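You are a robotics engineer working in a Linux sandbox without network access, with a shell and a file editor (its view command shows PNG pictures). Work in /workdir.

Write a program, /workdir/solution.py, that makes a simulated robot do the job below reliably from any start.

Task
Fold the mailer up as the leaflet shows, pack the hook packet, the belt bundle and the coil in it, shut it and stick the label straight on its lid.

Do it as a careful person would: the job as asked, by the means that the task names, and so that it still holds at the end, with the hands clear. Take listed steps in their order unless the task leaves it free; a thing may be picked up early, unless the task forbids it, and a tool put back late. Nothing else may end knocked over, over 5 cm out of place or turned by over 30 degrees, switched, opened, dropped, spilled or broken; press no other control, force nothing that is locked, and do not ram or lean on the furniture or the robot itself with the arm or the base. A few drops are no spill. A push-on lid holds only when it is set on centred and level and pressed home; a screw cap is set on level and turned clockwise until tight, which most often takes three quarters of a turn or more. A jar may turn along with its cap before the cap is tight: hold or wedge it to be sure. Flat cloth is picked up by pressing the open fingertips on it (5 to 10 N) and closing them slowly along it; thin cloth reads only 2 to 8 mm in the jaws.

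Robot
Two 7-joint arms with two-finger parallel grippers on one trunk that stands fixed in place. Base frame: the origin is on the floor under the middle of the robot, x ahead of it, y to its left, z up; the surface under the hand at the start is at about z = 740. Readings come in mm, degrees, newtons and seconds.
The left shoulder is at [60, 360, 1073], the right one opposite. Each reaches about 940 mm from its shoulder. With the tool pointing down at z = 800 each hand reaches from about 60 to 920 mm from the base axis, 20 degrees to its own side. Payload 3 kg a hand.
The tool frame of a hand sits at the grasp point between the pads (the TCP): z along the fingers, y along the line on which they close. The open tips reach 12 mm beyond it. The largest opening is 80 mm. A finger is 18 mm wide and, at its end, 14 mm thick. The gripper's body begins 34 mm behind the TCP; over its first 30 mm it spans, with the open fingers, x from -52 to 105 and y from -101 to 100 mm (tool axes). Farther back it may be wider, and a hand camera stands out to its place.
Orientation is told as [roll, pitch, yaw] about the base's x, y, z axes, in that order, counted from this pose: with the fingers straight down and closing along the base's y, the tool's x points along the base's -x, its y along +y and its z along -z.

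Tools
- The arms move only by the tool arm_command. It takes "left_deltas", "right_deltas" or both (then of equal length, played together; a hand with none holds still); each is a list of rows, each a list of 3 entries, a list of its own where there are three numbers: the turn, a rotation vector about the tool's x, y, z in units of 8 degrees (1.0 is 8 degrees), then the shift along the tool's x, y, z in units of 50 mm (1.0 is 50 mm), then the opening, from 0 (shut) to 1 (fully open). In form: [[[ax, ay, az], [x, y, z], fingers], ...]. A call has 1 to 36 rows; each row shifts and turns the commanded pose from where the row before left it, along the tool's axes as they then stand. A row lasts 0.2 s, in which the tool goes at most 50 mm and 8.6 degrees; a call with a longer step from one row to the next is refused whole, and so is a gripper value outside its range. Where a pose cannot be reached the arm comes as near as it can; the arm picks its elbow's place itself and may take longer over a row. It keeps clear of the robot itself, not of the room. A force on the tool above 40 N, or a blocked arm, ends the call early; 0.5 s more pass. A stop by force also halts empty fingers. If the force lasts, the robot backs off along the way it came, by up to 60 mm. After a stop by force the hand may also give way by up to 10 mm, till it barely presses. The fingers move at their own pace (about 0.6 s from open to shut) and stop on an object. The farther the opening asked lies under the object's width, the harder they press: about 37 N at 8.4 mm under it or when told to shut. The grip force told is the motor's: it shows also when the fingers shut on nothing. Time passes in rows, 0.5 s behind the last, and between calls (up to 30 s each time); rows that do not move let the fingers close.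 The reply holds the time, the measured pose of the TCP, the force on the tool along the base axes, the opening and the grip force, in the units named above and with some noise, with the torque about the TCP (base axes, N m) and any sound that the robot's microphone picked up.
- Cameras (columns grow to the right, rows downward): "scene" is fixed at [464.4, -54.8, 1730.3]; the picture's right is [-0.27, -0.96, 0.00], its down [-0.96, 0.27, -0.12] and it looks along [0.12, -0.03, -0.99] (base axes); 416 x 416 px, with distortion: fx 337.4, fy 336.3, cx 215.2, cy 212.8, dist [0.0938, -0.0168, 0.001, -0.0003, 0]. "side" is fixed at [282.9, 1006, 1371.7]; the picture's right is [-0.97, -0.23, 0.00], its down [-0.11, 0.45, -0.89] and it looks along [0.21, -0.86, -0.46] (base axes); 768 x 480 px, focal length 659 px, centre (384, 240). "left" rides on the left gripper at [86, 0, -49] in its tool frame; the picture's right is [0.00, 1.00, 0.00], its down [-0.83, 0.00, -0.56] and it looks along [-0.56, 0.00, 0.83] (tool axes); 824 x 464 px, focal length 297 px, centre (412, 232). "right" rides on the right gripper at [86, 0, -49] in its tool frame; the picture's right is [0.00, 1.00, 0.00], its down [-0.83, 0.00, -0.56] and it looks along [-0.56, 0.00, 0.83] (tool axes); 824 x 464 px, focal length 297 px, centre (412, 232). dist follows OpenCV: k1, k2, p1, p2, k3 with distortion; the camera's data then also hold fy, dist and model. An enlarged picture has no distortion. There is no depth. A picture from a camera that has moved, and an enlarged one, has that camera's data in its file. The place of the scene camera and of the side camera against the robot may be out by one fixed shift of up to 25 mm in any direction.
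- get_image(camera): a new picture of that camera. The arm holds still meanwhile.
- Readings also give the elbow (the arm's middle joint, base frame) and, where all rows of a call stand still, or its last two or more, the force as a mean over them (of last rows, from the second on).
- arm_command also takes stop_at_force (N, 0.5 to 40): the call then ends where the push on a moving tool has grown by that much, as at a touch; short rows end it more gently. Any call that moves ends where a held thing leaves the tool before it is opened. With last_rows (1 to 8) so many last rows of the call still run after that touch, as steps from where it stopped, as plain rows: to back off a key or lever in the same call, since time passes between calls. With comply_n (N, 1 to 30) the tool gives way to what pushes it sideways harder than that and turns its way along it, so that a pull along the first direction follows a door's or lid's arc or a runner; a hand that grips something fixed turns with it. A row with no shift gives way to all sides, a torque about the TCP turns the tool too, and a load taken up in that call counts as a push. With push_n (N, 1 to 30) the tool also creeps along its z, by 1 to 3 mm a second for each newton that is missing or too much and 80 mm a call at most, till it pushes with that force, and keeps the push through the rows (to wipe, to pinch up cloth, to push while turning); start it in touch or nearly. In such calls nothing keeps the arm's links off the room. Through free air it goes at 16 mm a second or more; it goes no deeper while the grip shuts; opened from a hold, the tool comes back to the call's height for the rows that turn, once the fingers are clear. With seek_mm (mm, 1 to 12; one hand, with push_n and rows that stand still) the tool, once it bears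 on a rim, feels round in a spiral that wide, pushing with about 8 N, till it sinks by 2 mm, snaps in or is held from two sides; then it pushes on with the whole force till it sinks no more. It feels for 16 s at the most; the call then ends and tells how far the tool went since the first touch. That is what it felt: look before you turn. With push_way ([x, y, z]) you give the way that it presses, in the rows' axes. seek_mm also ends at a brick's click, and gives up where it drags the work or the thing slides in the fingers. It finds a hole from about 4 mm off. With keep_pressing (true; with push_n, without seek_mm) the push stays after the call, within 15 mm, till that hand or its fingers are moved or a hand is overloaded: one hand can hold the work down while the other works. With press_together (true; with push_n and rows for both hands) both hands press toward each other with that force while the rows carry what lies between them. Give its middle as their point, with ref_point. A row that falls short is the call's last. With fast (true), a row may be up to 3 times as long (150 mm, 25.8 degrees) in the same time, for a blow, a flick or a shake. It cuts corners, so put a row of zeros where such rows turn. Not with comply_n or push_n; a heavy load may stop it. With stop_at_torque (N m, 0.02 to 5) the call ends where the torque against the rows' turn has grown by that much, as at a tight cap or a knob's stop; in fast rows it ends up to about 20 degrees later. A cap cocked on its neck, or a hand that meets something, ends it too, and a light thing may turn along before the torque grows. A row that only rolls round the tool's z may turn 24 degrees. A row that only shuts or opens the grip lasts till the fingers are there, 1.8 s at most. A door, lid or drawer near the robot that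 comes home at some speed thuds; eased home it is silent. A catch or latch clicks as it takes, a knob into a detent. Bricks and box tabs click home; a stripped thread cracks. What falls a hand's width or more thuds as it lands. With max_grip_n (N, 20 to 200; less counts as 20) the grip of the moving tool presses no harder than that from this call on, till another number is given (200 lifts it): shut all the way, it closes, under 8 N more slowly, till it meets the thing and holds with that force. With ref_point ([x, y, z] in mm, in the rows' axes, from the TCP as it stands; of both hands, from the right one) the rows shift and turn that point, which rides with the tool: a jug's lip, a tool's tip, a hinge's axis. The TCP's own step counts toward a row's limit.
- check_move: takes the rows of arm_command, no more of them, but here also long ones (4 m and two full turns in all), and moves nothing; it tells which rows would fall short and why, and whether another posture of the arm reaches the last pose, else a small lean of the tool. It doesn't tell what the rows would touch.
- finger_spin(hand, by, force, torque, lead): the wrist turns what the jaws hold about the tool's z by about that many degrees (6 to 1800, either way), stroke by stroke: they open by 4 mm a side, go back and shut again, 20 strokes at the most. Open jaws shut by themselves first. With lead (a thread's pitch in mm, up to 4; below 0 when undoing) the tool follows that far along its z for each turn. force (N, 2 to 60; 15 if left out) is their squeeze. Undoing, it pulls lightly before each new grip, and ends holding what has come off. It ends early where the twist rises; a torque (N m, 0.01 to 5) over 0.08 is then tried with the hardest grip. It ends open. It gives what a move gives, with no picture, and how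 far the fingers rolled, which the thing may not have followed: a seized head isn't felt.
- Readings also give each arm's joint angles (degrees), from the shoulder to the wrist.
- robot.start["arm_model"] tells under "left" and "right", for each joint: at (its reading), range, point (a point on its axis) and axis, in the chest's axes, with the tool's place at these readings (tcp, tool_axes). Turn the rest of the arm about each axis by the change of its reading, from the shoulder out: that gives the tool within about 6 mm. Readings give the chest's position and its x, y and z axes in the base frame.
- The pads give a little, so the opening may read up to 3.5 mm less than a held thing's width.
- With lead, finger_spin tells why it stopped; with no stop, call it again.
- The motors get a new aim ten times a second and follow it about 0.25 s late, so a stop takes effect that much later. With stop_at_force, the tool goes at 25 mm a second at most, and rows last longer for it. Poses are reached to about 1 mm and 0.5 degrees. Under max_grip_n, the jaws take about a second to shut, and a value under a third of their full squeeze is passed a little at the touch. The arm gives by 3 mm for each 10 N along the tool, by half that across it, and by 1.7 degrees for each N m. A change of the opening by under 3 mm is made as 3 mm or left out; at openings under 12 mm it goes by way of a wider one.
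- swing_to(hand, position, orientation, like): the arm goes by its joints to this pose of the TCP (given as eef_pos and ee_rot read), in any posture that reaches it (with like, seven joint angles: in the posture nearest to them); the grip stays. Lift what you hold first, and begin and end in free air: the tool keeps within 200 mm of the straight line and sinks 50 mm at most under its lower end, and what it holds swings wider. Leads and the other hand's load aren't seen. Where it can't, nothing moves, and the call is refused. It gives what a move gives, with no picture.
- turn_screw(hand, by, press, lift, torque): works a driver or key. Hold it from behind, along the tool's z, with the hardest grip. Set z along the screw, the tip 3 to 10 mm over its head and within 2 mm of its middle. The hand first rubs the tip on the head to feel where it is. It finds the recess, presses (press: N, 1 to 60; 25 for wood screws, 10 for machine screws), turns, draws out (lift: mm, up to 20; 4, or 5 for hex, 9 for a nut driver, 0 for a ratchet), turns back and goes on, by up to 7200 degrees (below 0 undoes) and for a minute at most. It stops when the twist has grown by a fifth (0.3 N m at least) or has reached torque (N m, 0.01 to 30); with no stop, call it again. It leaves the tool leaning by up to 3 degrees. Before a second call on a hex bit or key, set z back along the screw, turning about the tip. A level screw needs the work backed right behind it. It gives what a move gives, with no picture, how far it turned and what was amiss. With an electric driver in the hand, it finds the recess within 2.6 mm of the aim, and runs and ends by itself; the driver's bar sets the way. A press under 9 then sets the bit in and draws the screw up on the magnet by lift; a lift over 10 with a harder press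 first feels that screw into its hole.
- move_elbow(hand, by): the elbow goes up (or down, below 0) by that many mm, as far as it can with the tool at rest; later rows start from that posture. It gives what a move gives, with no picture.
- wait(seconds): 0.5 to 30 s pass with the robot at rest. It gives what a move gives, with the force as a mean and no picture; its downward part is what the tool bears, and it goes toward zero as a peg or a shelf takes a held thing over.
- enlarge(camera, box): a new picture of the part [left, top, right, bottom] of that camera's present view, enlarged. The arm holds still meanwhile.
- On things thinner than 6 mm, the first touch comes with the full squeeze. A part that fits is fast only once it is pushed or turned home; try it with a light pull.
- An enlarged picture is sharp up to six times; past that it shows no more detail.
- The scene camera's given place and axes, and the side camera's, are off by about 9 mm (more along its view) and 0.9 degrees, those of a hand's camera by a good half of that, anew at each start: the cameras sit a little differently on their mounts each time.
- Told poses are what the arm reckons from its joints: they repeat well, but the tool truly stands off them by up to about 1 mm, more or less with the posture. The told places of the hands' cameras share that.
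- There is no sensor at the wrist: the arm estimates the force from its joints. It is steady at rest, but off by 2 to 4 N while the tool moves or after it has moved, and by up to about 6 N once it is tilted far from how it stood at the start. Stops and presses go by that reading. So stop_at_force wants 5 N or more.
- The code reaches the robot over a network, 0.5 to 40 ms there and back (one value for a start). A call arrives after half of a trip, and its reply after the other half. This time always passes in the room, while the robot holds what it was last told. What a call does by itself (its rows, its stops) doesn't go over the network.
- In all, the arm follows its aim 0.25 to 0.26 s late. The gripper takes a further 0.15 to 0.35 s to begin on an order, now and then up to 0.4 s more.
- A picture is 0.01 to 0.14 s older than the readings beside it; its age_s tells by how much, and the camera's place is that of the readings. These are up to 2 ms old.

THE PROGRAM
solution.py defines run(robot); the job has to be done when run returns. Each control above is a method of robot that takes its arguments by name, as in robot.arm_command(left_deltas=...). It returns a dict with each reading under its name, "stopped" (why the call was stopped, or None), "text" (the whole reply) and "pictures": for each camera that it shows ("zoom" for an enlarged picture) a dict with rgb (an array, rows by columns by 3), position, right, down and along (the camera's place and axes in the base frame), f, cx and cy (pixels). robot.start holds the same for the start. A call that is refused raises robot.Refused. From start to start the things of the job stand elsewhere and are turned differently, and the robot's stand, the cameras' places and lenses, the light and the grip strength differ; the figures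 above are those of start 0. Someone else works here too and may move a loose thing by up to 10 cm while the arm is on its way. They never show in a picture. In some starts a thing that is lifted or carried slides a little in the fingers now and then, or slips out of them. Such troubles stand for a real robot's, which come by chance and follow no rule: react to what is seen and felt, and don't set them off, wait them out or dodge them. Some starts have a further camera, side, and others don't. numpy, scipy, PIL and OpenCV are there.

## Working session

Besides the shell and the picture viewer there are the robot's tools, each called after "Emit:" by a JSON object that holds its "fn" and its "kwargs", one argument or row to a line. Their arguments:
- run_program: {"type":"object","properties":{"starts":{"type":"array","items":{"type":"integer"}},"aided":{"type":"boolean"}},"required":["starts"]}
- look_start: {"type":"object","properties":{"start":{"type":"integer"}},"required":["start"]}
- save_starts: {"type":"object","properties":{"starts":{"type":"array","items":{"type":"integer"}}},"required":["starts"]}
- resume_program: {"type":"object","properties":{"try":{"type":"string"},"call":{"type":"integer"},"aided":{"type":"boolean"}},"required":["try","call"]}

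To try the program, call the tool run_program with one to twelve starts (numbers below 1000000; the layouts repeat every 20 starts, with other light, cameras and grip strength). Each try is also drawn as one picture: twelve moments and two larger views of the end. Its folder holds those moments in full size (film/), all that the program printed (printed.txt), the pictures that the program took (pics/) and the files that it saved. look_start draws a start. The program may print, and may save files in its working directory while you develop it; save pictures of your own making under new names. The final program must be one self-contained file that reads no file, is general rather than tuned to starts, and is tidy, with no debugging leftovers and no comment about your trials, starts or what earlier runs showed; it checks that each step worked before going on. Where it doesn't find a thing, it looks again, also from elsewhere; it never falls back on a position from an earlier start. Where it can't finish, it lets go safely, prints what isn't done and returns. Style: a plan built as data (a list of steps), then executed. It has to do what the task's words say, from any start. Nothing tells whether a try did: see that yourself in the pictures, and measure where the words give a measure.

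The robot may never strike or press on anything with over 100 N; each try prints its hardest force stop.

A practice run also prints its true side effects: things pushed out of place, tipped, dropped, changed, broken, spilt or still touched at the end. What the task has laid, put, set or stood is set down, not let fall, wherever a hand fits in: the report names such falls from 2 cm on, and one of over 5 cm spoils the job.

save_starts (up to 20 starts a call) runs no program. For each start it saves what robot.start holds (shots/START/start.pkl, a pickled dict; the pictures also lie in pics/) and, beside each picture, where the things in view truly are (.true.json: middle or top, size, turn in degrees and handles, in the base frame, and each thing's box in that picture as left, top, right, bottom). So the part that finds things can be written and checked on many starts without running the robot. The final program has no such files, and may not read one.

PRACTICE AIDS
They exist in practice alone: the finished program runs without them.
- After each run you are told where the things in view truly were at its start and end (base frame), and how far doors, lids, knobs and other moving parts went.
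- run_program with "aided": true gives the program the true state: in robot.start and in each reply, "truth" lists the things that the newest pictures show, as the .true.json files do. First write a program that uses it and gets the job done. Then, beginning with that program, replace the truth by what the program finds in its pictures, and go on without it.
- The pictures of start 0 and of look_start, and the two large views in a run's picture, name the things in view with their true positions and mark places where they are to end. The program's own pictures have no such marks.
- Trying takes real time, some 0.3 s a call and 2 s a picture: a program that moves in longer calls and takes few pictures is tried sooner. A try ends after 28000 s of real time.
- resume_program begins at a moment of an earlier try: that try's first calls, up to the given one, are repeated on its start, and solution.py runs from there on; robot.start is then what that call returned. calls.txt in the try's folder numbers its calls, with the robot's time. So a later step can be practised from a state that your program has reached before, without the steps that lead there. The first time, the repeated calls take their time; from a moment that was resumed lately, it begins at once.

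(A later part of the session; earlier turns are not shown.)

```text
truly, parts that move: mailer right inner wall turns from 90 (shut) to 0 (open) degrees: 0 at the start, 0 to 108.7 on the way, 96.4 at the end; mailer right wall top turns from 90 (shut) to 0 (open) degrees: 0 at the start, -0.6 to 99.4 on the way, 83 at the end; mailer right back ear turns from 90 (shut) to 0 (open) degrees: 0 at the start, -64.7 to 147.7 on the way, 89.5 at the end; mailer right outer wall turns from 90 (shut) to 0 (open) degrees: -0 at the start, -3.3 to 90.4 on the way, 89.6 at the end; mailer right lid wing turns from 90 (shut) to 0 (open) degrees: 0 at the start, -0.3 to 160.7 on the way, 89.1 at the end; mailer left inner wall turns from 90 (shut) to 0 (open) degrees: 0 at the start, -0.1 to 103.8 on the way, 92.9 at the end; mailer left back ear turns from 90 (shut) to 0 (open) degrees: 0 at the start, -64.7 to 151.4 on the way, 89.5 at the end; mailer left wall top turns from 90 (shut) to 0 (open) degrees: 0 at the start, -0.1 to 99.2 on the way, 86.5 at the end
Trouble at 'shut the lid': there is no card in the fingers
Trouble at 'shut the lid': there is no card in the fingers
GAVE UP at shut the lid : the check does not hold

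start 26: the program ran to its end; ended at 937 s after 365 calls; force stops 2, the hardest at 40 N; side effects: none; picture: runs/083_start26/film.png
truly, at the start (base frame, mm): mailer middle [482.0, -62.0, 741.0], turned -152.0 degrees; hook packet middle [523.0, 196.0, 748.0], turned -39.0 degrees; mailer inside top [484.0, -66.0, 743.0], turned -152.0 degrees; belt bundle middle [402.0, 309.0, 748.0], turned -65.0 degrees; coil middle [346.0, 213.0, 748.0], turned 23.0 degrees; label middle [484.0, -450.0, 815.0], turned -63.0 degrees; mailer lid middle [563.0, -218.0, 741.0], turned to -0.0 degrees (shut 90.0, open 0.0); mailer left lid wing middle [667.0, -163.0, 741.0], turned to 0.0 degrees (shut 90.0, open 0.0); mailer tuck flap middle [602.0, -291.0, 741.0], turned to -0.0 degrees (shut 90.0, open 0.0); mailer back wall middle [523.0, -141.0, 741.0], turned to -0.0 degrees (shut 90.0, open 0.0); mailer left back ear middle [632.0, -82.0, 741.0], turned to 0.0 degrees (shut 90.0, open 0.0); mailer right lid wing middle [459.0, -272.0, 741.0], turned to 0.0 degrees (shut 90.0, open 0.0); mailer right back ear middle [413.0, -197.0, 741.0], turned to 0.0 degrees (shut 90.0, open 0.0); mailer left outer wall middle [604.0, 2.0, 741.0], turned to -0.0 degrees (shut 90.0, open 0.0); label feeder middle [518.0, -433.0, 777.0], turned -63.0 degrees; mailer left wall top middle [637.0, 19.0, 741.0], turned to 0.0 degrees (shut 90.0, open 0.0)
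truly, at the end (base frame, mm): mailer middle [452.0, -12.0, 741.0], turned -92.0 degrees; hook packet middle [453.0, -14.0, 751.0], turned -2.0 degrees; mailer inside top [456.0, -12.0, 743.0], turned -92.0 degrees; belt bundle middle [451.0, -68.0, 751.0], turned -21.0 degrees; coil middle [455.0, 42.0, 751.0], turned 66.0 degrees; label middle [452.0, -33.0, 810.0], turned -92.0 degrees; mailer lid middle [452.0, -12.0, 808.0], turned to 91.4 degrees (shut 90.0, open 0.0); mailer right wall top middle [448.0, -112.0, 811.0], turned to 83.3 degrees (shut 90.0, open 0.0); mailer left wall top middle [456.0, 88.0, 811.0], turned to 85.6 degrees (shut 90.0, open 0.0); mailer right lid wing middle [450.0, -103.0, 783.0], turned to 92.8 degrees (shut 90.0, open 0.0); mailer back wall middle [505.0, -14.0, 776.0], turned to 91.1 degrees (shut 90.0, open 0.0); mailer front wall middle [398.0, -10.0, 776.0], turned to 89.3 degrees (shut 90.0, open 0.0); mailer tuck flap middle [401.0, -10.0, 775.0], turned to 88.2 degrees (shut 90.0, open 0.0); mailer right inner wall middle [448.0, -108.0, 777.0], turned to 96.1 degrees (shut 90.0, open 0.0); mailer right outer wall middle [448.0, -115.0, 776.0], turned to 89.6 degrees (shut 90.0, open 0.0); mailer right front ear middle [418.0, -111.0, 775.0], turned to 89.5 degrees (shut 90.0, open 0.0)
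truly, parts that move: mailer lid turns from 90 (shut) to 0 (open) degrees: -0 at the start, -42.1 to 91.5 on the way, 91.4 at the end; mailer left lid wing turns from 90 (shut) to 0 (open) degrees: 0 at the start, -1.6 to 158.6 on the way, 93.3 at the end; mailer tuck flap turns from 90 (shut) to 0 (open) degrees: -0 at the start, -0.1 to 131 on the way, 88.2 at the end; mailer back wall turns from 90 (shut) to 0 (open) degrees: -0 at the start, -1 to 91.6 on the way, 91.1 at the end; mailer left back ear turns from 90 (shut) to 0 (open) degrees: 0 at the start, -66.7 to 149.2 on the way, 89.5 at the end; mailer right lid wing turns from 90 (shut) to 0 (open) degrees: 0 at the start, 0 to 158.1 on the way, 92.8 at the end; mailer right back ear turns from 90 (shut) to 0 (open) degrees: 0 at the start, -66.7 to 148.1 on the way, 89.5 at the end; mailer left outer wall turns from 90 (shut) to 0 (open) degrees: -0 at the start, -0.5 to 90.4 on the way, 89.6 at the end
ok to step 16

start 30: the program ran to its end; ended at 1105 s after 449 calls; force stops 3, the hardest at 40 N; side effects: none; picture: runs/083_start30/film.png
truly, at the start (base frame, mm): mailer middle [541.0, -161.0, 741.0], turned 5.0 degrees; hook packet middle [505.0, 267.0, 748.0], turned -61.0 degrees; mailer inside top [541.0, -157.0, 743.0], turned 5.0 degrees; belt bundle middle [293.0, 121.0, 748.0], turned 52.0 degrees; coil middle [406.0, 184.0, 748.0], turned 161.0 degrees; label middle [561.0, -390.0, 815.0], turned -116.0 degrees; mailer tuck flap middle [517.0, 97.0, 741.0], turned to -0.0 degrees (shut 90.0, open 0.0); mailer lid middle [525.0, 14.0, 741.0], turned to -0.0 degrees (shut 90.0, open 0.0); mailer left lid wing middle [408.0, 3.0, 741.0], turned to 0.0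 degrees (shut 90.0, open 0.0); mailer left front ear middle [426.0, -259.0, 741.0], turned to -0.0 degrees (shut 90.0, open 0.0); mailer right lid wing middle [642.0, 24.0, 741.0], turned to 0.0 degrees (shut 90.0, open 0.0); label feeder middle [595.0, -407.0, 777.0], turned -116.0 degrees; mailer front wall middle [549.0, -249.0, 741.0], turned to 0.0 degrees (shut 90.0, open 0.0); mailer left outer wall middle [404.0, -174.0, 741.0], turned to -0.0 degrees (shut 90.0, open 0.0); mailer back wall middle [533.0, -73.0, 741.0], turned to -0.0 degrees (shut 90.0, open 0.0); mailer left wall top middle [366.0, -177.0, 741.0], turned to 0.0 degrees (shut 90.0, open 0.0)
truly, at the end (base frame, mm): mailer middle [463.0, -13.0, 741.0], turned -92.0 degrees; hook packet middle [462.0, -15.0, 751.0], turned -2.0 degrees; mailer inside top [467.0, -13.0, 743.0], turned -92.0 degrees; belt bundle middle [461.0, -71.0, 751.0], turned 98.0 degrees; coil middle [466.0, 41.0, 751.0], turned 163.0 degrees; label middle [461.0, -34.0, 810.0], turned -92.0 degrees; mailer lid middle [463.0, -13.0, 808.0], turned to 91.3 degrees (shut 90.0, open 0.0); mailer right wall top middle [460.0, -113.0, 811.0], turned to 84.3 degrees (shut 90.0, open 0.0); mailer left wall top middle [466.0, 88.0, 811.0], turned to 85.8 degrees (shut 90.0, open 0.0); mailer right lid wing middle [462.0, -103.0, 783.0], turned to 93.1 degrees (shut 90.0, open 0.0); mailer back wall middle [516.0, -14.0, 776.0], turned to 91.0 degrees (shut 90.0, open 0.0); mailer tuck flap middle [412.0, -11.0, 775.0], turned to 88.3 degrees (shut 90.0, open 0.0); mailer front wall middle [409.0, -11.0, 776.0], turned to 89.4 degrees (shut 90.0, open 0.0); mailer right inner wall middle [460.0, -109.0, 777.0], turned to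 95.1 degrees (shut 90.0, open 0.0); mailer right outer wall middle [460.0, -116.0, 776.0], turned to 89.6 degrees (shut 90.0, open 0.0); mailer right front ear middle [429.0, -112.0, 775.0], turned to 89.5 degrees (shut 90.0, open 0.0)
truly, parts that move: mailer tuck flap turns from 90 (shut) to 0 (open) degrees: -0 at the start, -0.2 to 131 on the way, 88.3 at the end; mailer lid turns from 90 (shut) to 0 (open) degrees: -0 at the start, -41.5 to 91.5 on the way, 91.3 at the end; mailer left lid wing turns from 90 (shut) to 0 (open) degrees: 0 at the start, -1.6 to 161.4 on the way, 94.3 at the end; mailer left front ear turns from 90 (shut) to 0 (open) degrees: -0 at the start, -0.2 to 162.6 on the way, 89.5 at the end; mailer right lid wing turns from 90 (shut) to 0 (open) degrees: 0 at the start, 0 to 158.4 on the way, 93.1 at the end; mailer front wall turns from 90 (shut) to 0 (open) degrees: 0 at the start, 0 to 130.4 on the way, 89.4 at the end; mailer left outer wall turns from 90 (shut) to 0 (open) degrees: -0 at the start, -0.3 to 90.4 on the way, 89.6 at the end; mailer back wall turns from 90 (shut) to 0 (open) degrees: -0 at the start, -0.9 to 91.4 on the way, 91 at the end
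Trouble at 'move the loose things aside': stopped in row 6 (left hand): the held thing left the tool; the commanded pose is now the measured one
Trouble at 'fold the front wall up': stopped in row 2 (right hand): the force on the tool passed its limit at 40 N (the readings are from after the stop); the commanded pose is now the measured one
Trouble at 'pack the belt bundle': stopped in row 2 (left hand): the arm was blocked (arm near the robot's body); the commanded pose is now the measured one
ok to step 16

start 37: the program ran to its end; ended at 951 s after 379 calls; force stops 0; side effects: none; picture: runs/083_start37/film.png
truly, at the start (base frame, mm): mailer middle [413.0, 147.0, 741.0], turned -130.0 degrees; hook packet middle [489.0, 439.0, 748.0], turned 76.0 degrees; mailer inside top [416.0, 144.0, 743.0], turned -130.0 degrees; belt bundle middle [378.0, 376.0, 748.0], turned -79.0 degrees; coil middle [666.0, 202.0, 748.0], turned -170.0 degrees; label middle [619.0, -325.0, 815.0], turned -67.0 degrees; mailer left front ear middle [427.0, 298.0, 741.0], turned to -0.0 degrees (shut 90.0, open 0.0); mailer left outer wall middle [502.0, 252.0, 741.0], turned to -0.0 degrees (shut 90.0, open 0.0); mailer front wall middle [346.0, 204.0, 741.0], turned to 0.0 degrees (shut 90.0, open 0.0); mailer left wall top middle [527.0, 281.0, 741.0], turned to 0.0 degrees (shut 90.0, open 0.0); mailer tuck flap middle [611.0, -20.0, 741.0], turned to -0.0 degrees (shut 90.0, open 0.0); mailer left inner wall middle [551.0, 310.0, 741.0], turned to 0.0 degrees (shut 90.0, open 0.0); mailer lid middle [547.0, 34.0, 741.0], turned to -0.0 degrees (shut 90.0, open 0.0); mailer right lid wing middle [471.0, -56.0, 741.0], turned to 0.0 degrees (shut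 90.0, open 0.0); mailer left lid wing middle [623.0, 124.0, 741.0], turned to 0.0 degrees (shut 90.0, open 0.0); mailer left back ear middle [560.0, 185.0, 741.0], turned to 0.0 degrees (shut 90.0, open 0.0)
truly, at the end (base frame, mm): mailer middle [467.0, -15.0, 741.0], turned -92.0 degrees; hook packet middle [466.0, -16.0, 751.0], turned 178.0 degrees; mailer inside top [471.0, -15.0, 743.0], turned -92.0 degrees; belt bundle middle [464.0, -72.0, 751.0], turned -35.0 degrees; coil middle [467.0, 41.0, 751.0], turned -127.0 degrees; label middle [463.0, -34.0, 810.0], turned -92.0 degrees; mailer lid middle [467.0, -15.0, 808.0], turned to 91.5 degrees (shut 90.0, open 0.0); mailer right wall top middle [463.0, -115.0, 811.0], turned to 83.1 degrees (shut 90.0, open 0.0); mailer left wall top middle [471.0, 85.0, 811.0], turned to 87.4 degrees (shut 90.0, open 0.0); mailer back wall middle [520.0, -17.0, 776.0], turned to 91.0 degrees (shut 90.0, open 0.0); mailer front wall middle [412.0, -13.0, 776.0], turned to 89.4 degrees (shut 90.0, open 0.0); mailer tuck flap middle [415.0, -13.0, 775.0], turned to 88.1 degrees (shut 90.0, open 0.0); mailer right lid wing middle [465.0, -107.0, 783.0], turned to 89.4 degrees (shut 90.0, open 0.0); mailer right inner wall middle [463.0, -111.0, 777.0], turned to 96.2 degrees (shut 90.0, open 0.0); mailer right outer wall middle [462.0, -118.0, 776.0], turned to 89.6 degrees (shut 90.0, open 0.0); mailer right front ear middle [432.0, -114.0, 775.0], turned to 89.5 degrees (shut 90.0, open 0.0)
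truly, parts that move: mailer left front ear turns from 90 (shut) to 0 (open) degrees: -0 at the start, -0 to 160.1 on the way, 89.5 at the end; mailer left outer wall turns from 90 (shut) to 0 (open) degrees: -0 at the start, -0 to 90.4 on the way, 89.6 at the end; mailer front wall turns from 90 (shut) to 0 (open) degrees: 0 at the start, 0 to 125.9 on the way, 89.4 at the end; mailer left wall top turns from 90 (shut) to 0 (open) degrees: 0 at the start, 0 to 99.2 on the way, 87.4 at the end; mailer tuck flap turns from 90 (shut) to 0 (open) degrees: -0 at the start, -0.9 to 128.2 on the way, 88.1 at the end; mailer left inner wall turns from 90 (shut) to 0 (open) degrees: 0 at the start, -0.1 to 109.5 on the way, 92 at the end; mailer lid turns from 90 (shut) to 0 (open) degrees: -0 at the start, -43 to 91.5 on the way, 91.5 at the end; mailer right lid wing turns from 90 (shut) to 0 (open) degrees: 0 at the start, -1.5 to 158.4 on the way, 89.4 at the end
ok to step 16

start 38: the program ran to its end; ended at 953 s after 381 calls; force stops 0; side effects: none; picture: runs/083_start38/film.png
truly, at the start (base frame, mm): mailer middle [564.0, -74.0, 741.0], turned -126.0 degrees; hook packet middle [759.0, 329.0, 748.0], turned 79.0 degrees; mailer inside top [567.0, -77.0, 743.0], turned -126.0 degrees; belt bundle middle [558.0, 346.0, 748.0], turned -149.0 degrees; coil middle [645.0, 244.0, 748.0], turned -107.0 degrees; label middle [538.0, -450.0, 815.0], turned -99.0 degrees; mailer left front ear middle [568.0, 77.0, 741.0], turned to -0.0 degrees (shut 90.0, open 0.0); mailer right back ear middle [560.0, -226.0, 741.0], turned to 0.0 degrees (shut 90.0, open 0.0); mailer right lid wing middle [635.0, -273.0, 741.0], turned to 0.0 degrees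 (shut 90.0, open 0.0); mailer right outer wall middle [482.0, -185.0, 741.0], turned to -0.0 degrees (shut 90.0, open 0.0); mailer right wall top middle [459.0, -216.0, 741.0], turned to 0.0 degrees (shut 90.0, open 0.0); mailer front wall middle [493.0, -22.0, 741.0], turned to 0.0 degrees (shut 90.0, open 0.0); mailer right inner wall middle [437.0, -246.0, 741.0], turned to 0.0 degrees (shut 90.0, open 0.0); mailer back wall middle [635.0, -127.0, 741.0], turned to -0.0 degrees (shut 90.0, open 0.0); mailer left wall top middle [669.0, 67.0, 741.0], turned to 0.0 degrees (shut 90.0, open 0.0); mailer left outer wall middle [646.0, 37.0, 741.0], turned to -0.0 degrees (shut 90.0, open 0.0)
truly, at the end (base frame, mm): mailer middle [460.0, -10.0, 741.0], turned -93.0 degrees; hook packet middle [461.0, -11.0, 751.0], turned 177.0 degrees; mailer inside top [464.0, -10.0, 743.0], turned -93.0 degrees; belt bundle middle [460.0, -65.0, 751.0], turned -104.0 degrees; coil middle [464.0, 46.0, 751.0], turned -60.0 degrees; label middle [460.0, -30.0, 810.0], turned -93.0 degrees; mailer lid middle [461.0, -10.0, 808.0], turned to 91.5 degrees (shut 90.0, open 0.0); mailer right wall top middle [455.0, -110.0, 811.0], turned to 82.2 degrees (shut 90.0, open 0.0); mailer left wall top middle [465.0, 90.0, 811.0], turned to 83.2 degrees (shut 90.0, open 0.0); mailer right lid wing middle [457.0, -100.0, 783.0], turned to 93.8 degrees (shut 90.0, open 0.0); mailer back wall middle [514.0, -12.0, 776.0], turned to 91.0 degrees (shut 90.0, open 0.0); mailer front wall middle [406.0, -7.0, 776.0], turned to 89.3 degrees (shut 90.0, open 0.0); mailer tuck flap middle [409.0, -7.0, 775.0], turned to 88.1 degrees (shut 90.0, open 0.0); mailer right inner wall middle [455.0,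 -106.0, 777.0], turned to 97.1 degrees (shut 90.0, open 0.0); mailer right outer wall middle [455.0, -113.0, 776.0], turned to 89.7 degrees (shut 90.0, open 0.0); mailer right front ear middle [425.0, -108.0, 775.0], turned to 89.5 degrees (shut 90.0, open 0.0)
truly, parts that move: mailer left front ear turns from 90 (shut) to 0 (open) degrees: -0 at the start, -0 to 163.6 on the way, 89.5 at the end; mailer right back ear turns from 90 (shut) to 0 (open) degrees: 0 at the start, -59.6 to 148.8 on the way, 89.5 at the end; mailer right lid wing turns from 90 (shut) to 0 (open) degrees: 0 at the start, -0.2 to 159.6 on the way, 93.8 at the end; mailer right outer wall turns from 90 (shut) to 0 (open) degrees: -0 at the start, -2.9 to 90.4 on the way, 89.7 at the end; mailer right wall top turns from 90 (shut) to 0 (open) degrees: 0 at the start, -0.7 to 98.9 on the way, 82.2 at the end; mailer front wall turns from 90 (shut) to 0 (open) degrees: 0 at the start, 0 to 125.7 on the way, 89.3 at the end; mailer right inner wall turns from 90 (shut) to 0 (open) degrees: 0 at the start, 0 to 109.8 on the way, 97.1 at the end; mailer back wall turns from 90 (shut) to 0 (open) degrees: -0 at the start, -0.6 to 91.1 on the way, 91 at the end
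Trouble at 'shut the lid': stopped in row 28 (right hand): the held thing left the tool; the commanded pose is now the measured one
ok to step 16

start 39: the program ran to its end; ended at 888 s after 357 calls; force stops 0; side effects: none; picture: runs/083_start39/film.png
truly, at the start (base frame, mm): mailer middle [523.0, -183.0, 741.0], turned -68.0 degrees; hook packet middle [551.0, 221.0, 748.0], turned -56.0 degrees; mailer inside top [527.0, -182.0, 743.0], turned -68.0 degrees; belt bundle middle [562.0, 104.0, 748.0], turned -146.0 degrees; coil middle [437.0, 148.0, 748.0], turned -70.0 degrees; label middle [535.0, -510.0, 815.0], turned -81.0 degrees; mailer right front ear middle [489.0, -331.0, 741.0], turned to -0.0 degrees (shut 90.0, open 0.0); mailer left inner wall middle [444.0, 15.0, 741.0], turned to 0.0 degrees (shut 90.0, open 0.0); mailer front wall middle [441.0, -216.0, 741.0], turned to 0.0 degrees (shut 90.0, open 0.0); mailer right outer wall middle [575.0, -311.0, 741.0], turned to -0.0 degrees (shut 90.0, open 0.0); mailer left wall top middle [458.0, -20.0, 741.0], turned to 0.0 degrees (shut 90.0, open 0.0); mailer right wall top middle [589.0, -346.0, 741.0], turned to 0.0 degrees (shut 90.0, open 0.0); mailer left outer wall middle [472.0, -55.0, 741.0], turned to -0.0 degrees (shut 90.0, open 0.0); mailer left back ear middle [558.0, -36.0, 741.0], turned to 0.0 degrees (shut 90.0, open 0.0); mailer right back ear middle [650.0, -265.0, 741.0], turned to 0.0 degrees (shut 90.0, open 0.0); mailer right inner wall middle [603.0, -381.0, 741.0], turned to 0.0 degrees (shut 90.0, open 0.0)
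truly, at the end (base frame, mm): mailer middle [461.0, -11.0, 741.0], turned -90.0 degrees; hook packet middle [463.0, -11.0, 751.0], turned 0.0 degrees; mailer inside top [465.0, -11.0, 743.0], turned -90.0 degrees; belt bundle middle [461.0, -62.0, 751.0], turned -102.0 degrees; coil middle [463.0, 43.0, 751.0], turned -25.0 degrees; label middle [535.0, -510.0, 815.0], turned -81.0 degrees; mailer right lid wing middle [495.0, -101.0, 866.0], turned to 93.3 degrees (shut 90.0, open 0.0); mailer left lid wing middle [495.0, 80.0, 866.0], turned to 93.6 degrees (shut 90.0, open 0.0); mailer tuck flap middle [499.0, -11.0, 926.0], turned to 74.6 degrees (shut 90.0, open 0.0); mailer right wall top middle [461.0, -111.0, 811.0], turned to 88.0 degrees (shut 90.0, open 0.0); mailer left wall top middle [461.0, 90.0, 811.0], turned to 85.8 degrees (shut 90.0, open 0.0); mailer lid middle [520.0, -11.0, 863.0], turned to -8.6 degrees (shut 90.0, open 0.0); mailer right outer wall middle [461.0, -114.0, 776.0], turned to 89.6 degrees (shut 90.0, open 0.0); mailer right back ear middle [490.0, -111.0, 774.0], turned to 89.5 degrees (shut 90.0, open 0.0); mailer left outer wall middle [461.0, 93.0, 776.0], turned to 89.6 degrees (shut 90.0, open 0.0); mailer left back ear middle [490.0, 89.0, 774.0], turned to 89.5 degrees (shut 90.0, open 0.0)
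truly, parts that move: mailer right front ear turns from 90 (shut) to 0 (open) degrees: -0 at the start, -0.3 to 163 on the way, 89.5 at the end; mailer left inner wall turns from 90 (shut) to 0 (open) degrees: 0 at the start, 0 to 109.1 on the way, 94.3 at the end; mailer front wall turns from 90 (shut) to 0 (open) degrees: 0 at the start, 0 to 126.4 on the way, 90 at the end; mailer right outer wall turns from 90 (shut) to 0 (open) degrees: -0 at the start, -4.2 to 90.4 on the way, 89.6 at the end; mailer left wall top turns from 90 (shut) to 0 (open) degrees: 0 at the start, 0 to 99.1 on the way, 85.8 at the end; mailer right wall top turns from 90 (shut) to 0 (open) degrees: 0 at the start, -0.7 to 99.3 on the way, 88 at the end; mailer left outer wall turns from 90 (shut) to 0 (open) degrees: -0 at the start, -0.3 to 90.3 on the way, 89.6 at the end; mailer left back ear turns from 90 (shut) to 0 (open) degrees: 0 at the start, -64.8 to 148 on the way, 89.5 at the end
Trouble at 'shut the lid': stopped in row 28 (right hand): the held thing left the tool; the commanded pose is now the measured one
Trouble at 'shut the lid': stopped in row 28 (right hand): the held thing left the tool; the commanded pose is now the measured one
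Trouble at 'shut the lid': stopped in row 25 (right hand): the held thing left the tool; the commanded pose is now the measured one
GAVE UP at shut the lid : the check does not hold

start 40: the program ran to its end; ended at 860 s after 349 calls; force stops 1, the hardest at 40 N; side effects: none; picture: runs/083_start40/film.png
truly, at the start (base frame, mm): mailer middle [458.0, -29.0, 741.0], turned -102.0 degrees; hook packet middle [670.0, 162.0, 748.0], turned -180.0 degrees; mailer inside top [462.0, -30.0, 743.0], turned -102.0 degrees; belt bundle middle [433.0, 276.0, 748.0], turned 98.0 degrees; coil middle [629.0, 255.0, 748.0], turned -105.0 degrees; label middle [618.0, -351.0, 815.0], turned -90.0 degrees; label feeder middle [656.0, -351.0, 777.0], turned -90.0 degrees; mailer right lid wing middle [605.0, -180.0, 741.0], turned to 0.0 degrees (shut 90.0, open 0.0); mailer tuck flap middle [711.0, -82.0, 741.0], turned to -0.0 degrees (shut 90.0, open 0.0); mailer lid middle [630.0, -65.0, 741.0], turned to -0.0 degrees (shut 90.0, open 0.0); mailer right back ear middle [518.0, -168.0, 741.0], turned to 0.0 degrees (shut 90.0, open 0.0); mailer back wall middle [545.0, -47.0, 741.0], turned to -0.0 degrees (shut 90.0, open 0.0); mailer left inner wall middle [501.0, 179.0, 741.0], turned to 0.0 degrees (shut 90.0, open 0.0); mailer left wall top middle [494.0, 143.0, 741.0], turned to 0.0 degrees (shut 90.0, open 0.0); mailer right outer wall middle [430.0, -164.0, 741.0], turned to -0.0 degrees (shut 90.0, open 0.0); leaflet middle [955.0, -102.0, 873.0], turned -93.0 degrees
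truly, at the end (base frame, mm): mailer middle [513.0, -36.0, 741.0], turned -118.0 degrees; hook packet middle [512.0, -40.0, 751.0], turned 151.0 degrees; mailer inside top [517.0, -38.0, 743.0], turned -118.0 degrees; belt bundle middle [485.0, -88.0, 751.0], turned 117.0 degrees; coil middle [539.0, 13.0, 751.0], turned -87.0 degrees; label middle [618.0, -351.0, 815.0], turned -90.0 degrees; mailer left lid wing middle [552.0, 45.0, 821.0], turned to 94.5 degrees (shut 90.0, open 0.0); mailer right lid wing middle [467.0, -114.0, 820.0], turned to 92.7 degrees (shut 90.0, open 0.0); mailer right wall top middle [466.0, -124.0, 811.0], turned to 83.7 degrees (shut 90.0, open 0.0); mailer left wall top middle [561.0, 53.0, 811.0], turned to 85.9 degrees (shut 90.0, open 0.0); mailer tuck flap middle [465.0, -10.0, 852.0], turned to 76.1 degrees (shut 90.0, open 0.0); mailer lid middle [523.0, -41.0, 841.0], turned to 53.4 degrees (shut 90.0, open 0.0); mailer right back ear middle [492.0, -138.0, 774.0], turned to 89.5 degrees (shut 90.0, open 0.0); mailer left front ear middle [534.0, 66.0, 774.0], turned to 89.5 degrees (shut 90.0, open 0.0); mailer right outer wall middle [464.0, -127.0, 776.0], turned to 89.6 degrees (shut 90.0, open 0.0); mailer right inner wall middle [468.0, -121.0, 777.0], turned to 95.6 degrees (shut 90.0, open 0.0)
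truly, parts that move: mailer right lid wing turns from 90 (shut) to 0 (open) degrees: 0 at the start, -1.3 to 162 on the way, 92.7 at the end; mailer tuck flap turns from 90 (shut) to 0 (open) degrees: -0 at the start, -1.2 to 130.3 on the way, 76.1 at the end; mailer lid turns from 90 (shut) to 0 (open) degrees: -0 at the start, -40.7 to 86.5 on the way, 53.4 at the end; mailer right back ear turns from 90 (shut) to 0 (open) degrees: 0 at the start, -65.7 to 148.1 on the way, 89.5 at the end; mailer back wall turns from 90 (shut) to 0 (open) degrees: -0 at the start, -0.8 to 91.3 on the way, 90.6 at the end; mailer left inner wall turns from 90 (shut) to 0 (open) degrees: 0 at the start, -0.1 to 111 on the way, 93.5 at the end; mailer left wall top turns from 90 (shut) to 0 (open) degrees: 0 at the start, -0.1 to 99.1 on the way, 85.9 at the end; mailer right outer wall turns from 90 (shut) to 0 (open) degrees: -0 at the start, -3.2 to 90.4 on the way, 89.6 at the end
Trouble at 'shut the lid': there is no card in the fingers
Trouble at 'shut the lid': there is no card in the fingers
GAVE UP at shut the lid : the check does not hold

start 47: the program ran to its end; ended at 980 s after 402 calls; force stops 3, the hardest at 54 N; side effects: none; picture: runs/083_start47/film.png
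truly, at the start (base frame, mm): mailer middle [653.0, -46.0, 741.0], turned 113.0 degrees; hook packet middle [442.0, 184.0, 748.0], turned -47.0 degrees; mailer inside top [650.0, -47.0, 743.0], turned 113.0 degrees; belt bundle middle [582.0, 383.0, 748.0], turned 8.0 degrees; coil middle [428.0, 304.0, 748.0], turned -32.0 degrees; label middle [710.0, -361.0, 815.0], turned -85.0 degrees; mailer left lid wing middle [537.0, -222.0, 741.0], turned to 0.0 degrees (shut 90.0, open 0.0); mailer lid middle [491.0, -113.0, 741.0], turned to -0.0 degrees (shut 90.0, open 0.0); mailer tuck flap middle [415.0, -146.0, 741.0], turned to -0.0 degrees (shut 90.0, open 0.0); mailer back wall middle [572.0, -80.0, 741.0], turned to -0.0 degrees (shut 90.0, open 0.0); mailer left back ear middle [621.0, -194.0, 741.0], turned to 0.0 degrees (shut 90.0, open 0.0); mailer right inner wall middle [571.0, 151.0, 741.0], turned to 0.0 degrees (shut 90.0, open 0.0); mailer right lid wing middle [446.0, -5.0, 741.0], turned to 0.0 degrees (shut 90.0, open 0.0); mailer right wall top middle [586.0, 116.0, 741.0], turned to 0.0 degrees (shut 90.0, open 0.0); mailer left outer wall middle [707.0, -173.0, 741.0], turned to -0.0 degrees (shut 90.0, open 0.0); mailer right back ear middle [525.0, 35.0, 741.0], turned to 0.0 degrees (shut 90.0, open 0.0)
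truly, at the end (base frame, mm): mailer middle [467.0, 65.0, 741.0], turned -94.0 degrees; hook packet middle [469.0, 63.0, 751.0], turned -4.0 degrees; mailer inside top [471.0, 65.0, 743.0], turned -94.0 degrees; belt bundle middle [463.0, 9.0, 751.0], turned 50.0 degrees; coil middle [473.0, 120.0, 751.0], turned 7.0 degrees; label middle [473.0, 37.0, 891.0], turned -95.0 degrees; mailer tuck flap middle [438.0, 67.0, 890.0], turned to 79.4 degrees (shut 90.0, open 0.0); mailer lid middle [494.0, 63.0, 856.0], turned to 30.4 degrees (shut 90.0, open 0.0); mailer right lid wing middle [466.0, -25.0, 842.0], turned to 93.5 degrees (shut 90.0, open 0.0); mailer left lid wing middle [479.0, 155.0, 842.0], turned to 94.3 degrees (shut 90.0, open 0.0); mailer right wall top middle [460.0, -35.0, 811.0], turned to 82.6 degrees (shut 90.0, open 0.0); mailer left wall top middle [474.0, 165.0, 811.0], turned to 85.5 degrees (shut 90.0, open 0.0); mailer back wall middle [521.0, 62.0, 776.0], turned to 90.2 degrees (shut 90.0, open 0.0); mailer front wall middle [413.0, 69.0, 776.0], turned to 89.8 degrees (shut 90.0, open 0.0); mailer right inner wall middle [460.0, -31.0, 777.0], turned to 96.7 degrees (shut 90.0, open 0.0); mailer left inner wall middle [474.0, 162.0, 777.0], turned to 93.8 degrees (shut 90.0, open 0.0)
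truly, parts that move: mailer left lid wing turns from 90 (shut) to 0 (open) degrees: 0 at the start, -1.9 to 160.8 on the way, 94.3 at the end; mailer lid turns from 90 (shut) to 0 (open) degrees: -0 at the start, -42.1 to 61.5 on the way, 30.4 at the end; mailer tuck flap turns from 90 (shut) to 0 (open) degrees: -0 at the start, -0.1 to 137.3 on the way, 79.4 at the end; mailer back wall turns from 90 (shut) to 0 (open) degrees: -0 at the start, -0.8 to 92.6 on the way, 90.2 at the end; mailer left back ear turns from 90 (shut) to 0 (open) degrees: 0 at the start, -64.9 to 149.8 on the way, 89.5 at the end; mailer right inner wall turns from 90 (shut) to 0 (open) degrees: 0 at the start, 0 to 109.8 on the way, 96.7 at the end; mailer right lid wing turns from 90 (shut) to 0 (open) degrees: 0 at the start, 0 to 159.4 on the way, 93.5 at the end; mailer right wall top turns from 90 (shut) to 0 (open) degrees: 0 at the start, -0.7 to 99.2 on the way, 82.6 at the end
Trouble at 'shut the lid': stopped in row 4 (right hand): the force on the tool passed its limit at 44 N (the readings are from after the stop); the commanded pose is now the measured one
Trouble at 'stick the label on': the mailer does not stay where it is seen
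Trouble at 'stick the label on': there is no label on the feeder
Trouble at 'stick the label on': there is no label on the feeder
GAVE UP at stick the label on : the check does not hold

start 48: the program ran to its end; ended at 966 s after 386 calls; force stops 1, the hardest at 40 N; side effects: none; picture: runs/083_start48/film.png
truly, at the start (base frame, mm): mailer middle [526.0, -182.0, 741.0], turned 89.0 degrees; hook packet middle [310.0, 327.0, 748.0], turned -56.0 degrees; mailer inside top [522.0, -182.0, 743.0], turned 89.0 degrees; belt bundle middle [483.0, 300.0, 748.0], turned 152.0 degrees; coil middle [404.0, 148.0, 748.0], turned 119.0 degrees; label middle [393.0, -500.0, 815.0], turned -114.0 degrees; mailer right inner wall middle [531.0, 31.0, 741.0], turned to 0.0 degrees (shut 90.0, open 0.0); mailer left outer wall middle [523.0, -320.0, 741.0], turned to -0.0 degrees (shut 90.0, open 0.0); mailer left back ear middle [436.0, -304.0, 741.0], turned to 0.0 degrees (shut 90.0, open 0.0); mailer left wall top middle [522.0, -358.0, 741.0], turned to 0.0 degrees (shut 90.0, open 0.0); mailer right wall top middle [530.0, -7.0, 741.0], turned to 0.0 degrees (shut 90.0, open 0.0); mailer left inner wall middle [521.0, -395.0, 741.0], turned to 0.0 degrees (shut 90.0, open 0.0); mailer left front ear middle [610.0, -308.0, 741.0], turned to -0.0 degrees (shut 90.0, open 0.0); mailer back wall middle [437.0, -180.0, 741.0], turned to -0.0 degrees (shut 90.0, open 0.0); mailer right outer wall middle [529.0, -44.0, 741.0], turned to -0.0 degrees (shut 90.0, open 0.0); mailer left lid wing middle [348.0, -296.0, 741.0], turned to 0.0 degrees (shut 90.0, open 0.0)
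truly, at the end (base frame, mm): mailer middle [515.0, -36.0, 741.0], turned -117.0 degrees; hook packet middle [517.0, -36.0, 751.0], turned -26.0 degrees; mailer inside top [519.0, -38.0, 743.0], turned -117.0 degrees; belt bundle middle [488.0, -88.0, 751.0], turned 170.0 degrees; coil middle [540.0, 18.0, 751.0], turned 144.0 degrees; label middle [393.0, -500.0, 815.0], turned -114.0 degrees; mailer right lid wing middle [470.0, -114.0, 821.0], turned to 94.2 degrees (shut 90.0, open 0.0); mailer left lid wing middle [554.0, 46.0, 821.0], turned to 93.6 degrees (shut 90.0, open 0.0); mailer right wall top middle [469.0, -125.0, 811.0], turned to 82.5 degrees (shut 90.0, open 0.0); mailer left wall top middle [561.0, 53.0, 811.0], turned to 84.3 degrees (shut 90.0, open 0.0); mailer tuck flap middle [467.0, -11.0, 852.0], turned to 76.8 degrees (shut 90.0, open 0.0); mailer lid middle [525.0, -41.0, 841.0], turned to 53.5 degrees (shut 90.0, open 0.0); mailer right back ear middle [495.0, -138.0, 774.0], turned to 89.5 degrees (shut 90.0, open 0.0); mailer left front ear middle [535.0, 67.0, 774.0], turned to 89.5 degrees (shut 90.0, open 0.0); mailer right outer wall middle [467.0, -128.0, 776.0], turned to 89.6 degrees (shut 90.0, open 0.0); mailer right inner wall middle [471.0, -121.0, 777.0], turned to 96.9 degrees (shut 90.0, open 0.0)
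truly, parts that move: mailer right inner wall turns from 90 (shut) to 0 (open) degrees: 0 at the start, 0 to 110.5 on the way, 96.9 at the end; mailer left outer wall turns from 90 (shut) to 0 (open) degrees: -0 at the start, -0.1 to 90.3 on the way, 89.6 at the end; mailer left back ear turns from 90 (shut) to 0 (open) degrees: 0 at the start, -68.1 to 149.6 on the way, 89.5 at the end; mailer left wall top turns from 90 (shut) to 0 (open) degrees: 0 at the start, 0 to 99.1 on the way, 84.3 at the end; mailer right wall top turns from 90 (shut) to 0 (open) degrees: 0 at the start, -0.7 to 99.3 on the way, 82.5 at the end; mailer left inner wall turns from 90 (shut) to 0 (open) degrees: 0 at the start, -0.1 to 111.3 on the way, 95 at the end; mailer left front ear turns from 90 (shut) to 0 (open) degrees: -0 at the start, -0.1 to 162.8 on the way, 89.5 at the end; mailer back wall turns from 90 (shut) to 0 (open) degrees: -0 at the start, -0.3 to 92.6 on the way, 90.5 at the end
Trouble at 'shut the lid': there is no card in the fingers
Trouble at 'shut the lid': there is no card in the fingers
GAVE UP at shut the lid : the check does not hold

start 53: the program ran to its end; ended at 385 s after 158 calls; force stops 13, the hardest at 40 N; side effects: none; picture: runs/083_start53/film.png
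truly, at the start (base frame, mm): mailer middle [554.0, 146.0, 741.0], turned -156.0 degrees; hook packet middle [369.0, 350.0, 748.0], turned -36.0 degrees; mailer inside top [556.0, 143.0, 743.0], turned -156.0 degrees; belt bundle middle [297.0, 188.0, 748.0], turned 166.0 degrees; coil middle [526.0, 366.0, 748.0], turned -145.0 degrees; label middle [576.0, -378.0, 815.0], turned -102.0 degrees; mailer tuck flap middle [658.0, -91.0, 741.0], turned to -0.0 degrees (shut 90.0, open 0.0); mailer lid middle [625.0, -14.0, 741.0], turned to -0.0 degrees (shut 90.0, open 0.0); leaflet middle [887.0, -31.0, 873.0], turned -94.0 degrees; mailer front wall middle [519.0, 227.0, 741.0], turned to 0.0 degrees (shut 90.0, open 0.0); mailer left front ear middle [633.0, 276.0, 741.0], turned to -0.0 degrees (shut 90.0, open 0.0); mailer left lid wing middle [732.0, 33.0, 741.0], turned to 0.0 degrees (shut 90.0, open 0.0); mailer back wall middle [590.0, 65.0, 741.0], turned to -0.0 degrees (shut 90.0, open 0.0); mailer right lid wing middle [517.0, -61.0, 741.0], turned to 0.0 degrees (shut 90.0, open 0.0); mailer left back ear middle [703.0, 116.0, 741.0], turned to 0.0 degrees (shut 90.0, open 0.0); mailer right front ear middle [406.0, 176.0, 741.0], turned to -0.0 degrees (shut 90.0, open 0.0)
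truly, at the end (base frame, mm): mailer middle [357.0, -7.0, 742.0], turned -91.0 degrees; hook packet middle [369.0, 350.0, 748.0], turned -36.0 degrees; mailer inside top [361.0, -7.0, 743.0], turned -91.0 degrees; belt bundle middle [419.0, 441.0, 748.0], turned 170.0 degrees; coil middle [526.0, 366.0, 748.0], turned -145.0 degrees; label middle [576.0, -378.0, 815.0], turned -102.0 degrees; mailer right back ear middle [443.0, -131.0, 742.0], turned to 0.4 degrees (shut 90.0, open 0.0); mailer left inner wall middle [359.0, 206.0, 743.0], turned to 0.7 degrees (shut 90.0, open 0.0); mailer right lid wing middle [531.0, -126.0, 742.0], turned to 0.7 degrees (shut 90.0, open 0.0); mailer right inner wall middle [355.0, -220.0, 742.0], turned to -0.0 degrees (shut 90.0, open 0.0); mailer right wall top middle [355.0, -182.0, 742.0], turned to 0.2 degrees (shut 90.0, open 0.0); mailer left back ear middle [445.0, 116.0, 742.0], turned to 0.3 degrees (shut 90.0, open 0.0); mailer left wall top middle [358.0, 169.0, 742.0], turned to 0.7 degrees (shut 90.0, open 0.0); mailer right outer wall middle [355.0, -145.0, 742.0], turned to -0.0 degrees (shut 90.0, open 0.0); mailer left lid wing middle [533.0, 109.0, 742.0], turned to 0.2 degrees (shut 90.0, open 0.0); mailer left outer wall middle [358.0, 131.0, 742.0], turned to 0.1 degrees (shut 90.0, open 0.0)
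truly, parts that move: mailer tuck flap turns from 90 (shut) to 0 (open) degrees: -0 at the start, -0 to 2.3 on the way, 0.3 at the end; mailer lid turns from 90 (shut) to 0 (open) degrees: -0 at the start, -0 to 4.2 on the way, 0.1 at the end; mailer front wall turns from 90 (shut) to 0 (open) degrees: 0 at the start, 0 to 40.8 on the way, 15.6 at the end; mailer left front ear turns from 90 (shut) to 0 (open) degrees: -0 at the start, -0 to 0.2 on the way, 0.2 at the end; mailer left lid wing turns from 90 (shut) to 0 (open) degrees: 0 at the start, 0 to 0.8 on the way, 0.2 at the end; mailer back wall turns from 90 (shut) to 0 (open) degrees: -0 at the start, -0.4 to 4.3 on the way, -0.4 at the end; mailer right lid wing turns from 90 (shut) to 0 (open) degrees: 0 at the start, 0 to 1.2 on the way, 0.7 at the end; mailer left back ear turns from 90 (shut) to 0 (open) degrees: 0 at the start, 0 to 0.5 on the way, 0.3 at the end
Trouble at 'find everything': not everything was found
Trouble at 'fold the front wall up': stopped in row 2 (right hand): the force on the tool passed its limit at 40 N (the readings are from after the stop); the commanded pose is now the measured one
Trouble at 'fold the front wall up': stopped in row 4 (right hand): the force on the tool passed its limit at 40 N (the readings are from after the stop); the commanded pose is now the measured one
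Trouble at 'fold the front wall up': stopped in row 1 (right hand): the force on the tool passed its limit at 40 N (the readings are from after the stop); the commanded pose is now the measured one
GAVE UP at fold the front wall up : the check does not hold
```

```bash
cd /workdir && ls && wc -l src/*.py && cat dev/L
```

```text
__pycache__
dev
pics
runs
shots
solution.py
src
start0
  339 src/a_motion.py
  169 src/b_model.py
  314 src/c_vision.py
  356 src/d_job.py
  448 src/e_steps.py
   80 src/f_plan.py
 1706 total
#!/bin/bash
# dev/L run fromstep [nlines] [width]
sed -n "/^== $2 /,\$p" /workdir/runs/$1/log.txt | sed 's/the force on the tool passed its limit at 40 N.*/40N/;s/out of reach, approached as far as the arm can//;s/ (1 is at the shoulder)//;s/; the commanded pose is now the measured one//' | grep -v "^--" | head -${3:-400} | cut -c1-${4:-190}
```

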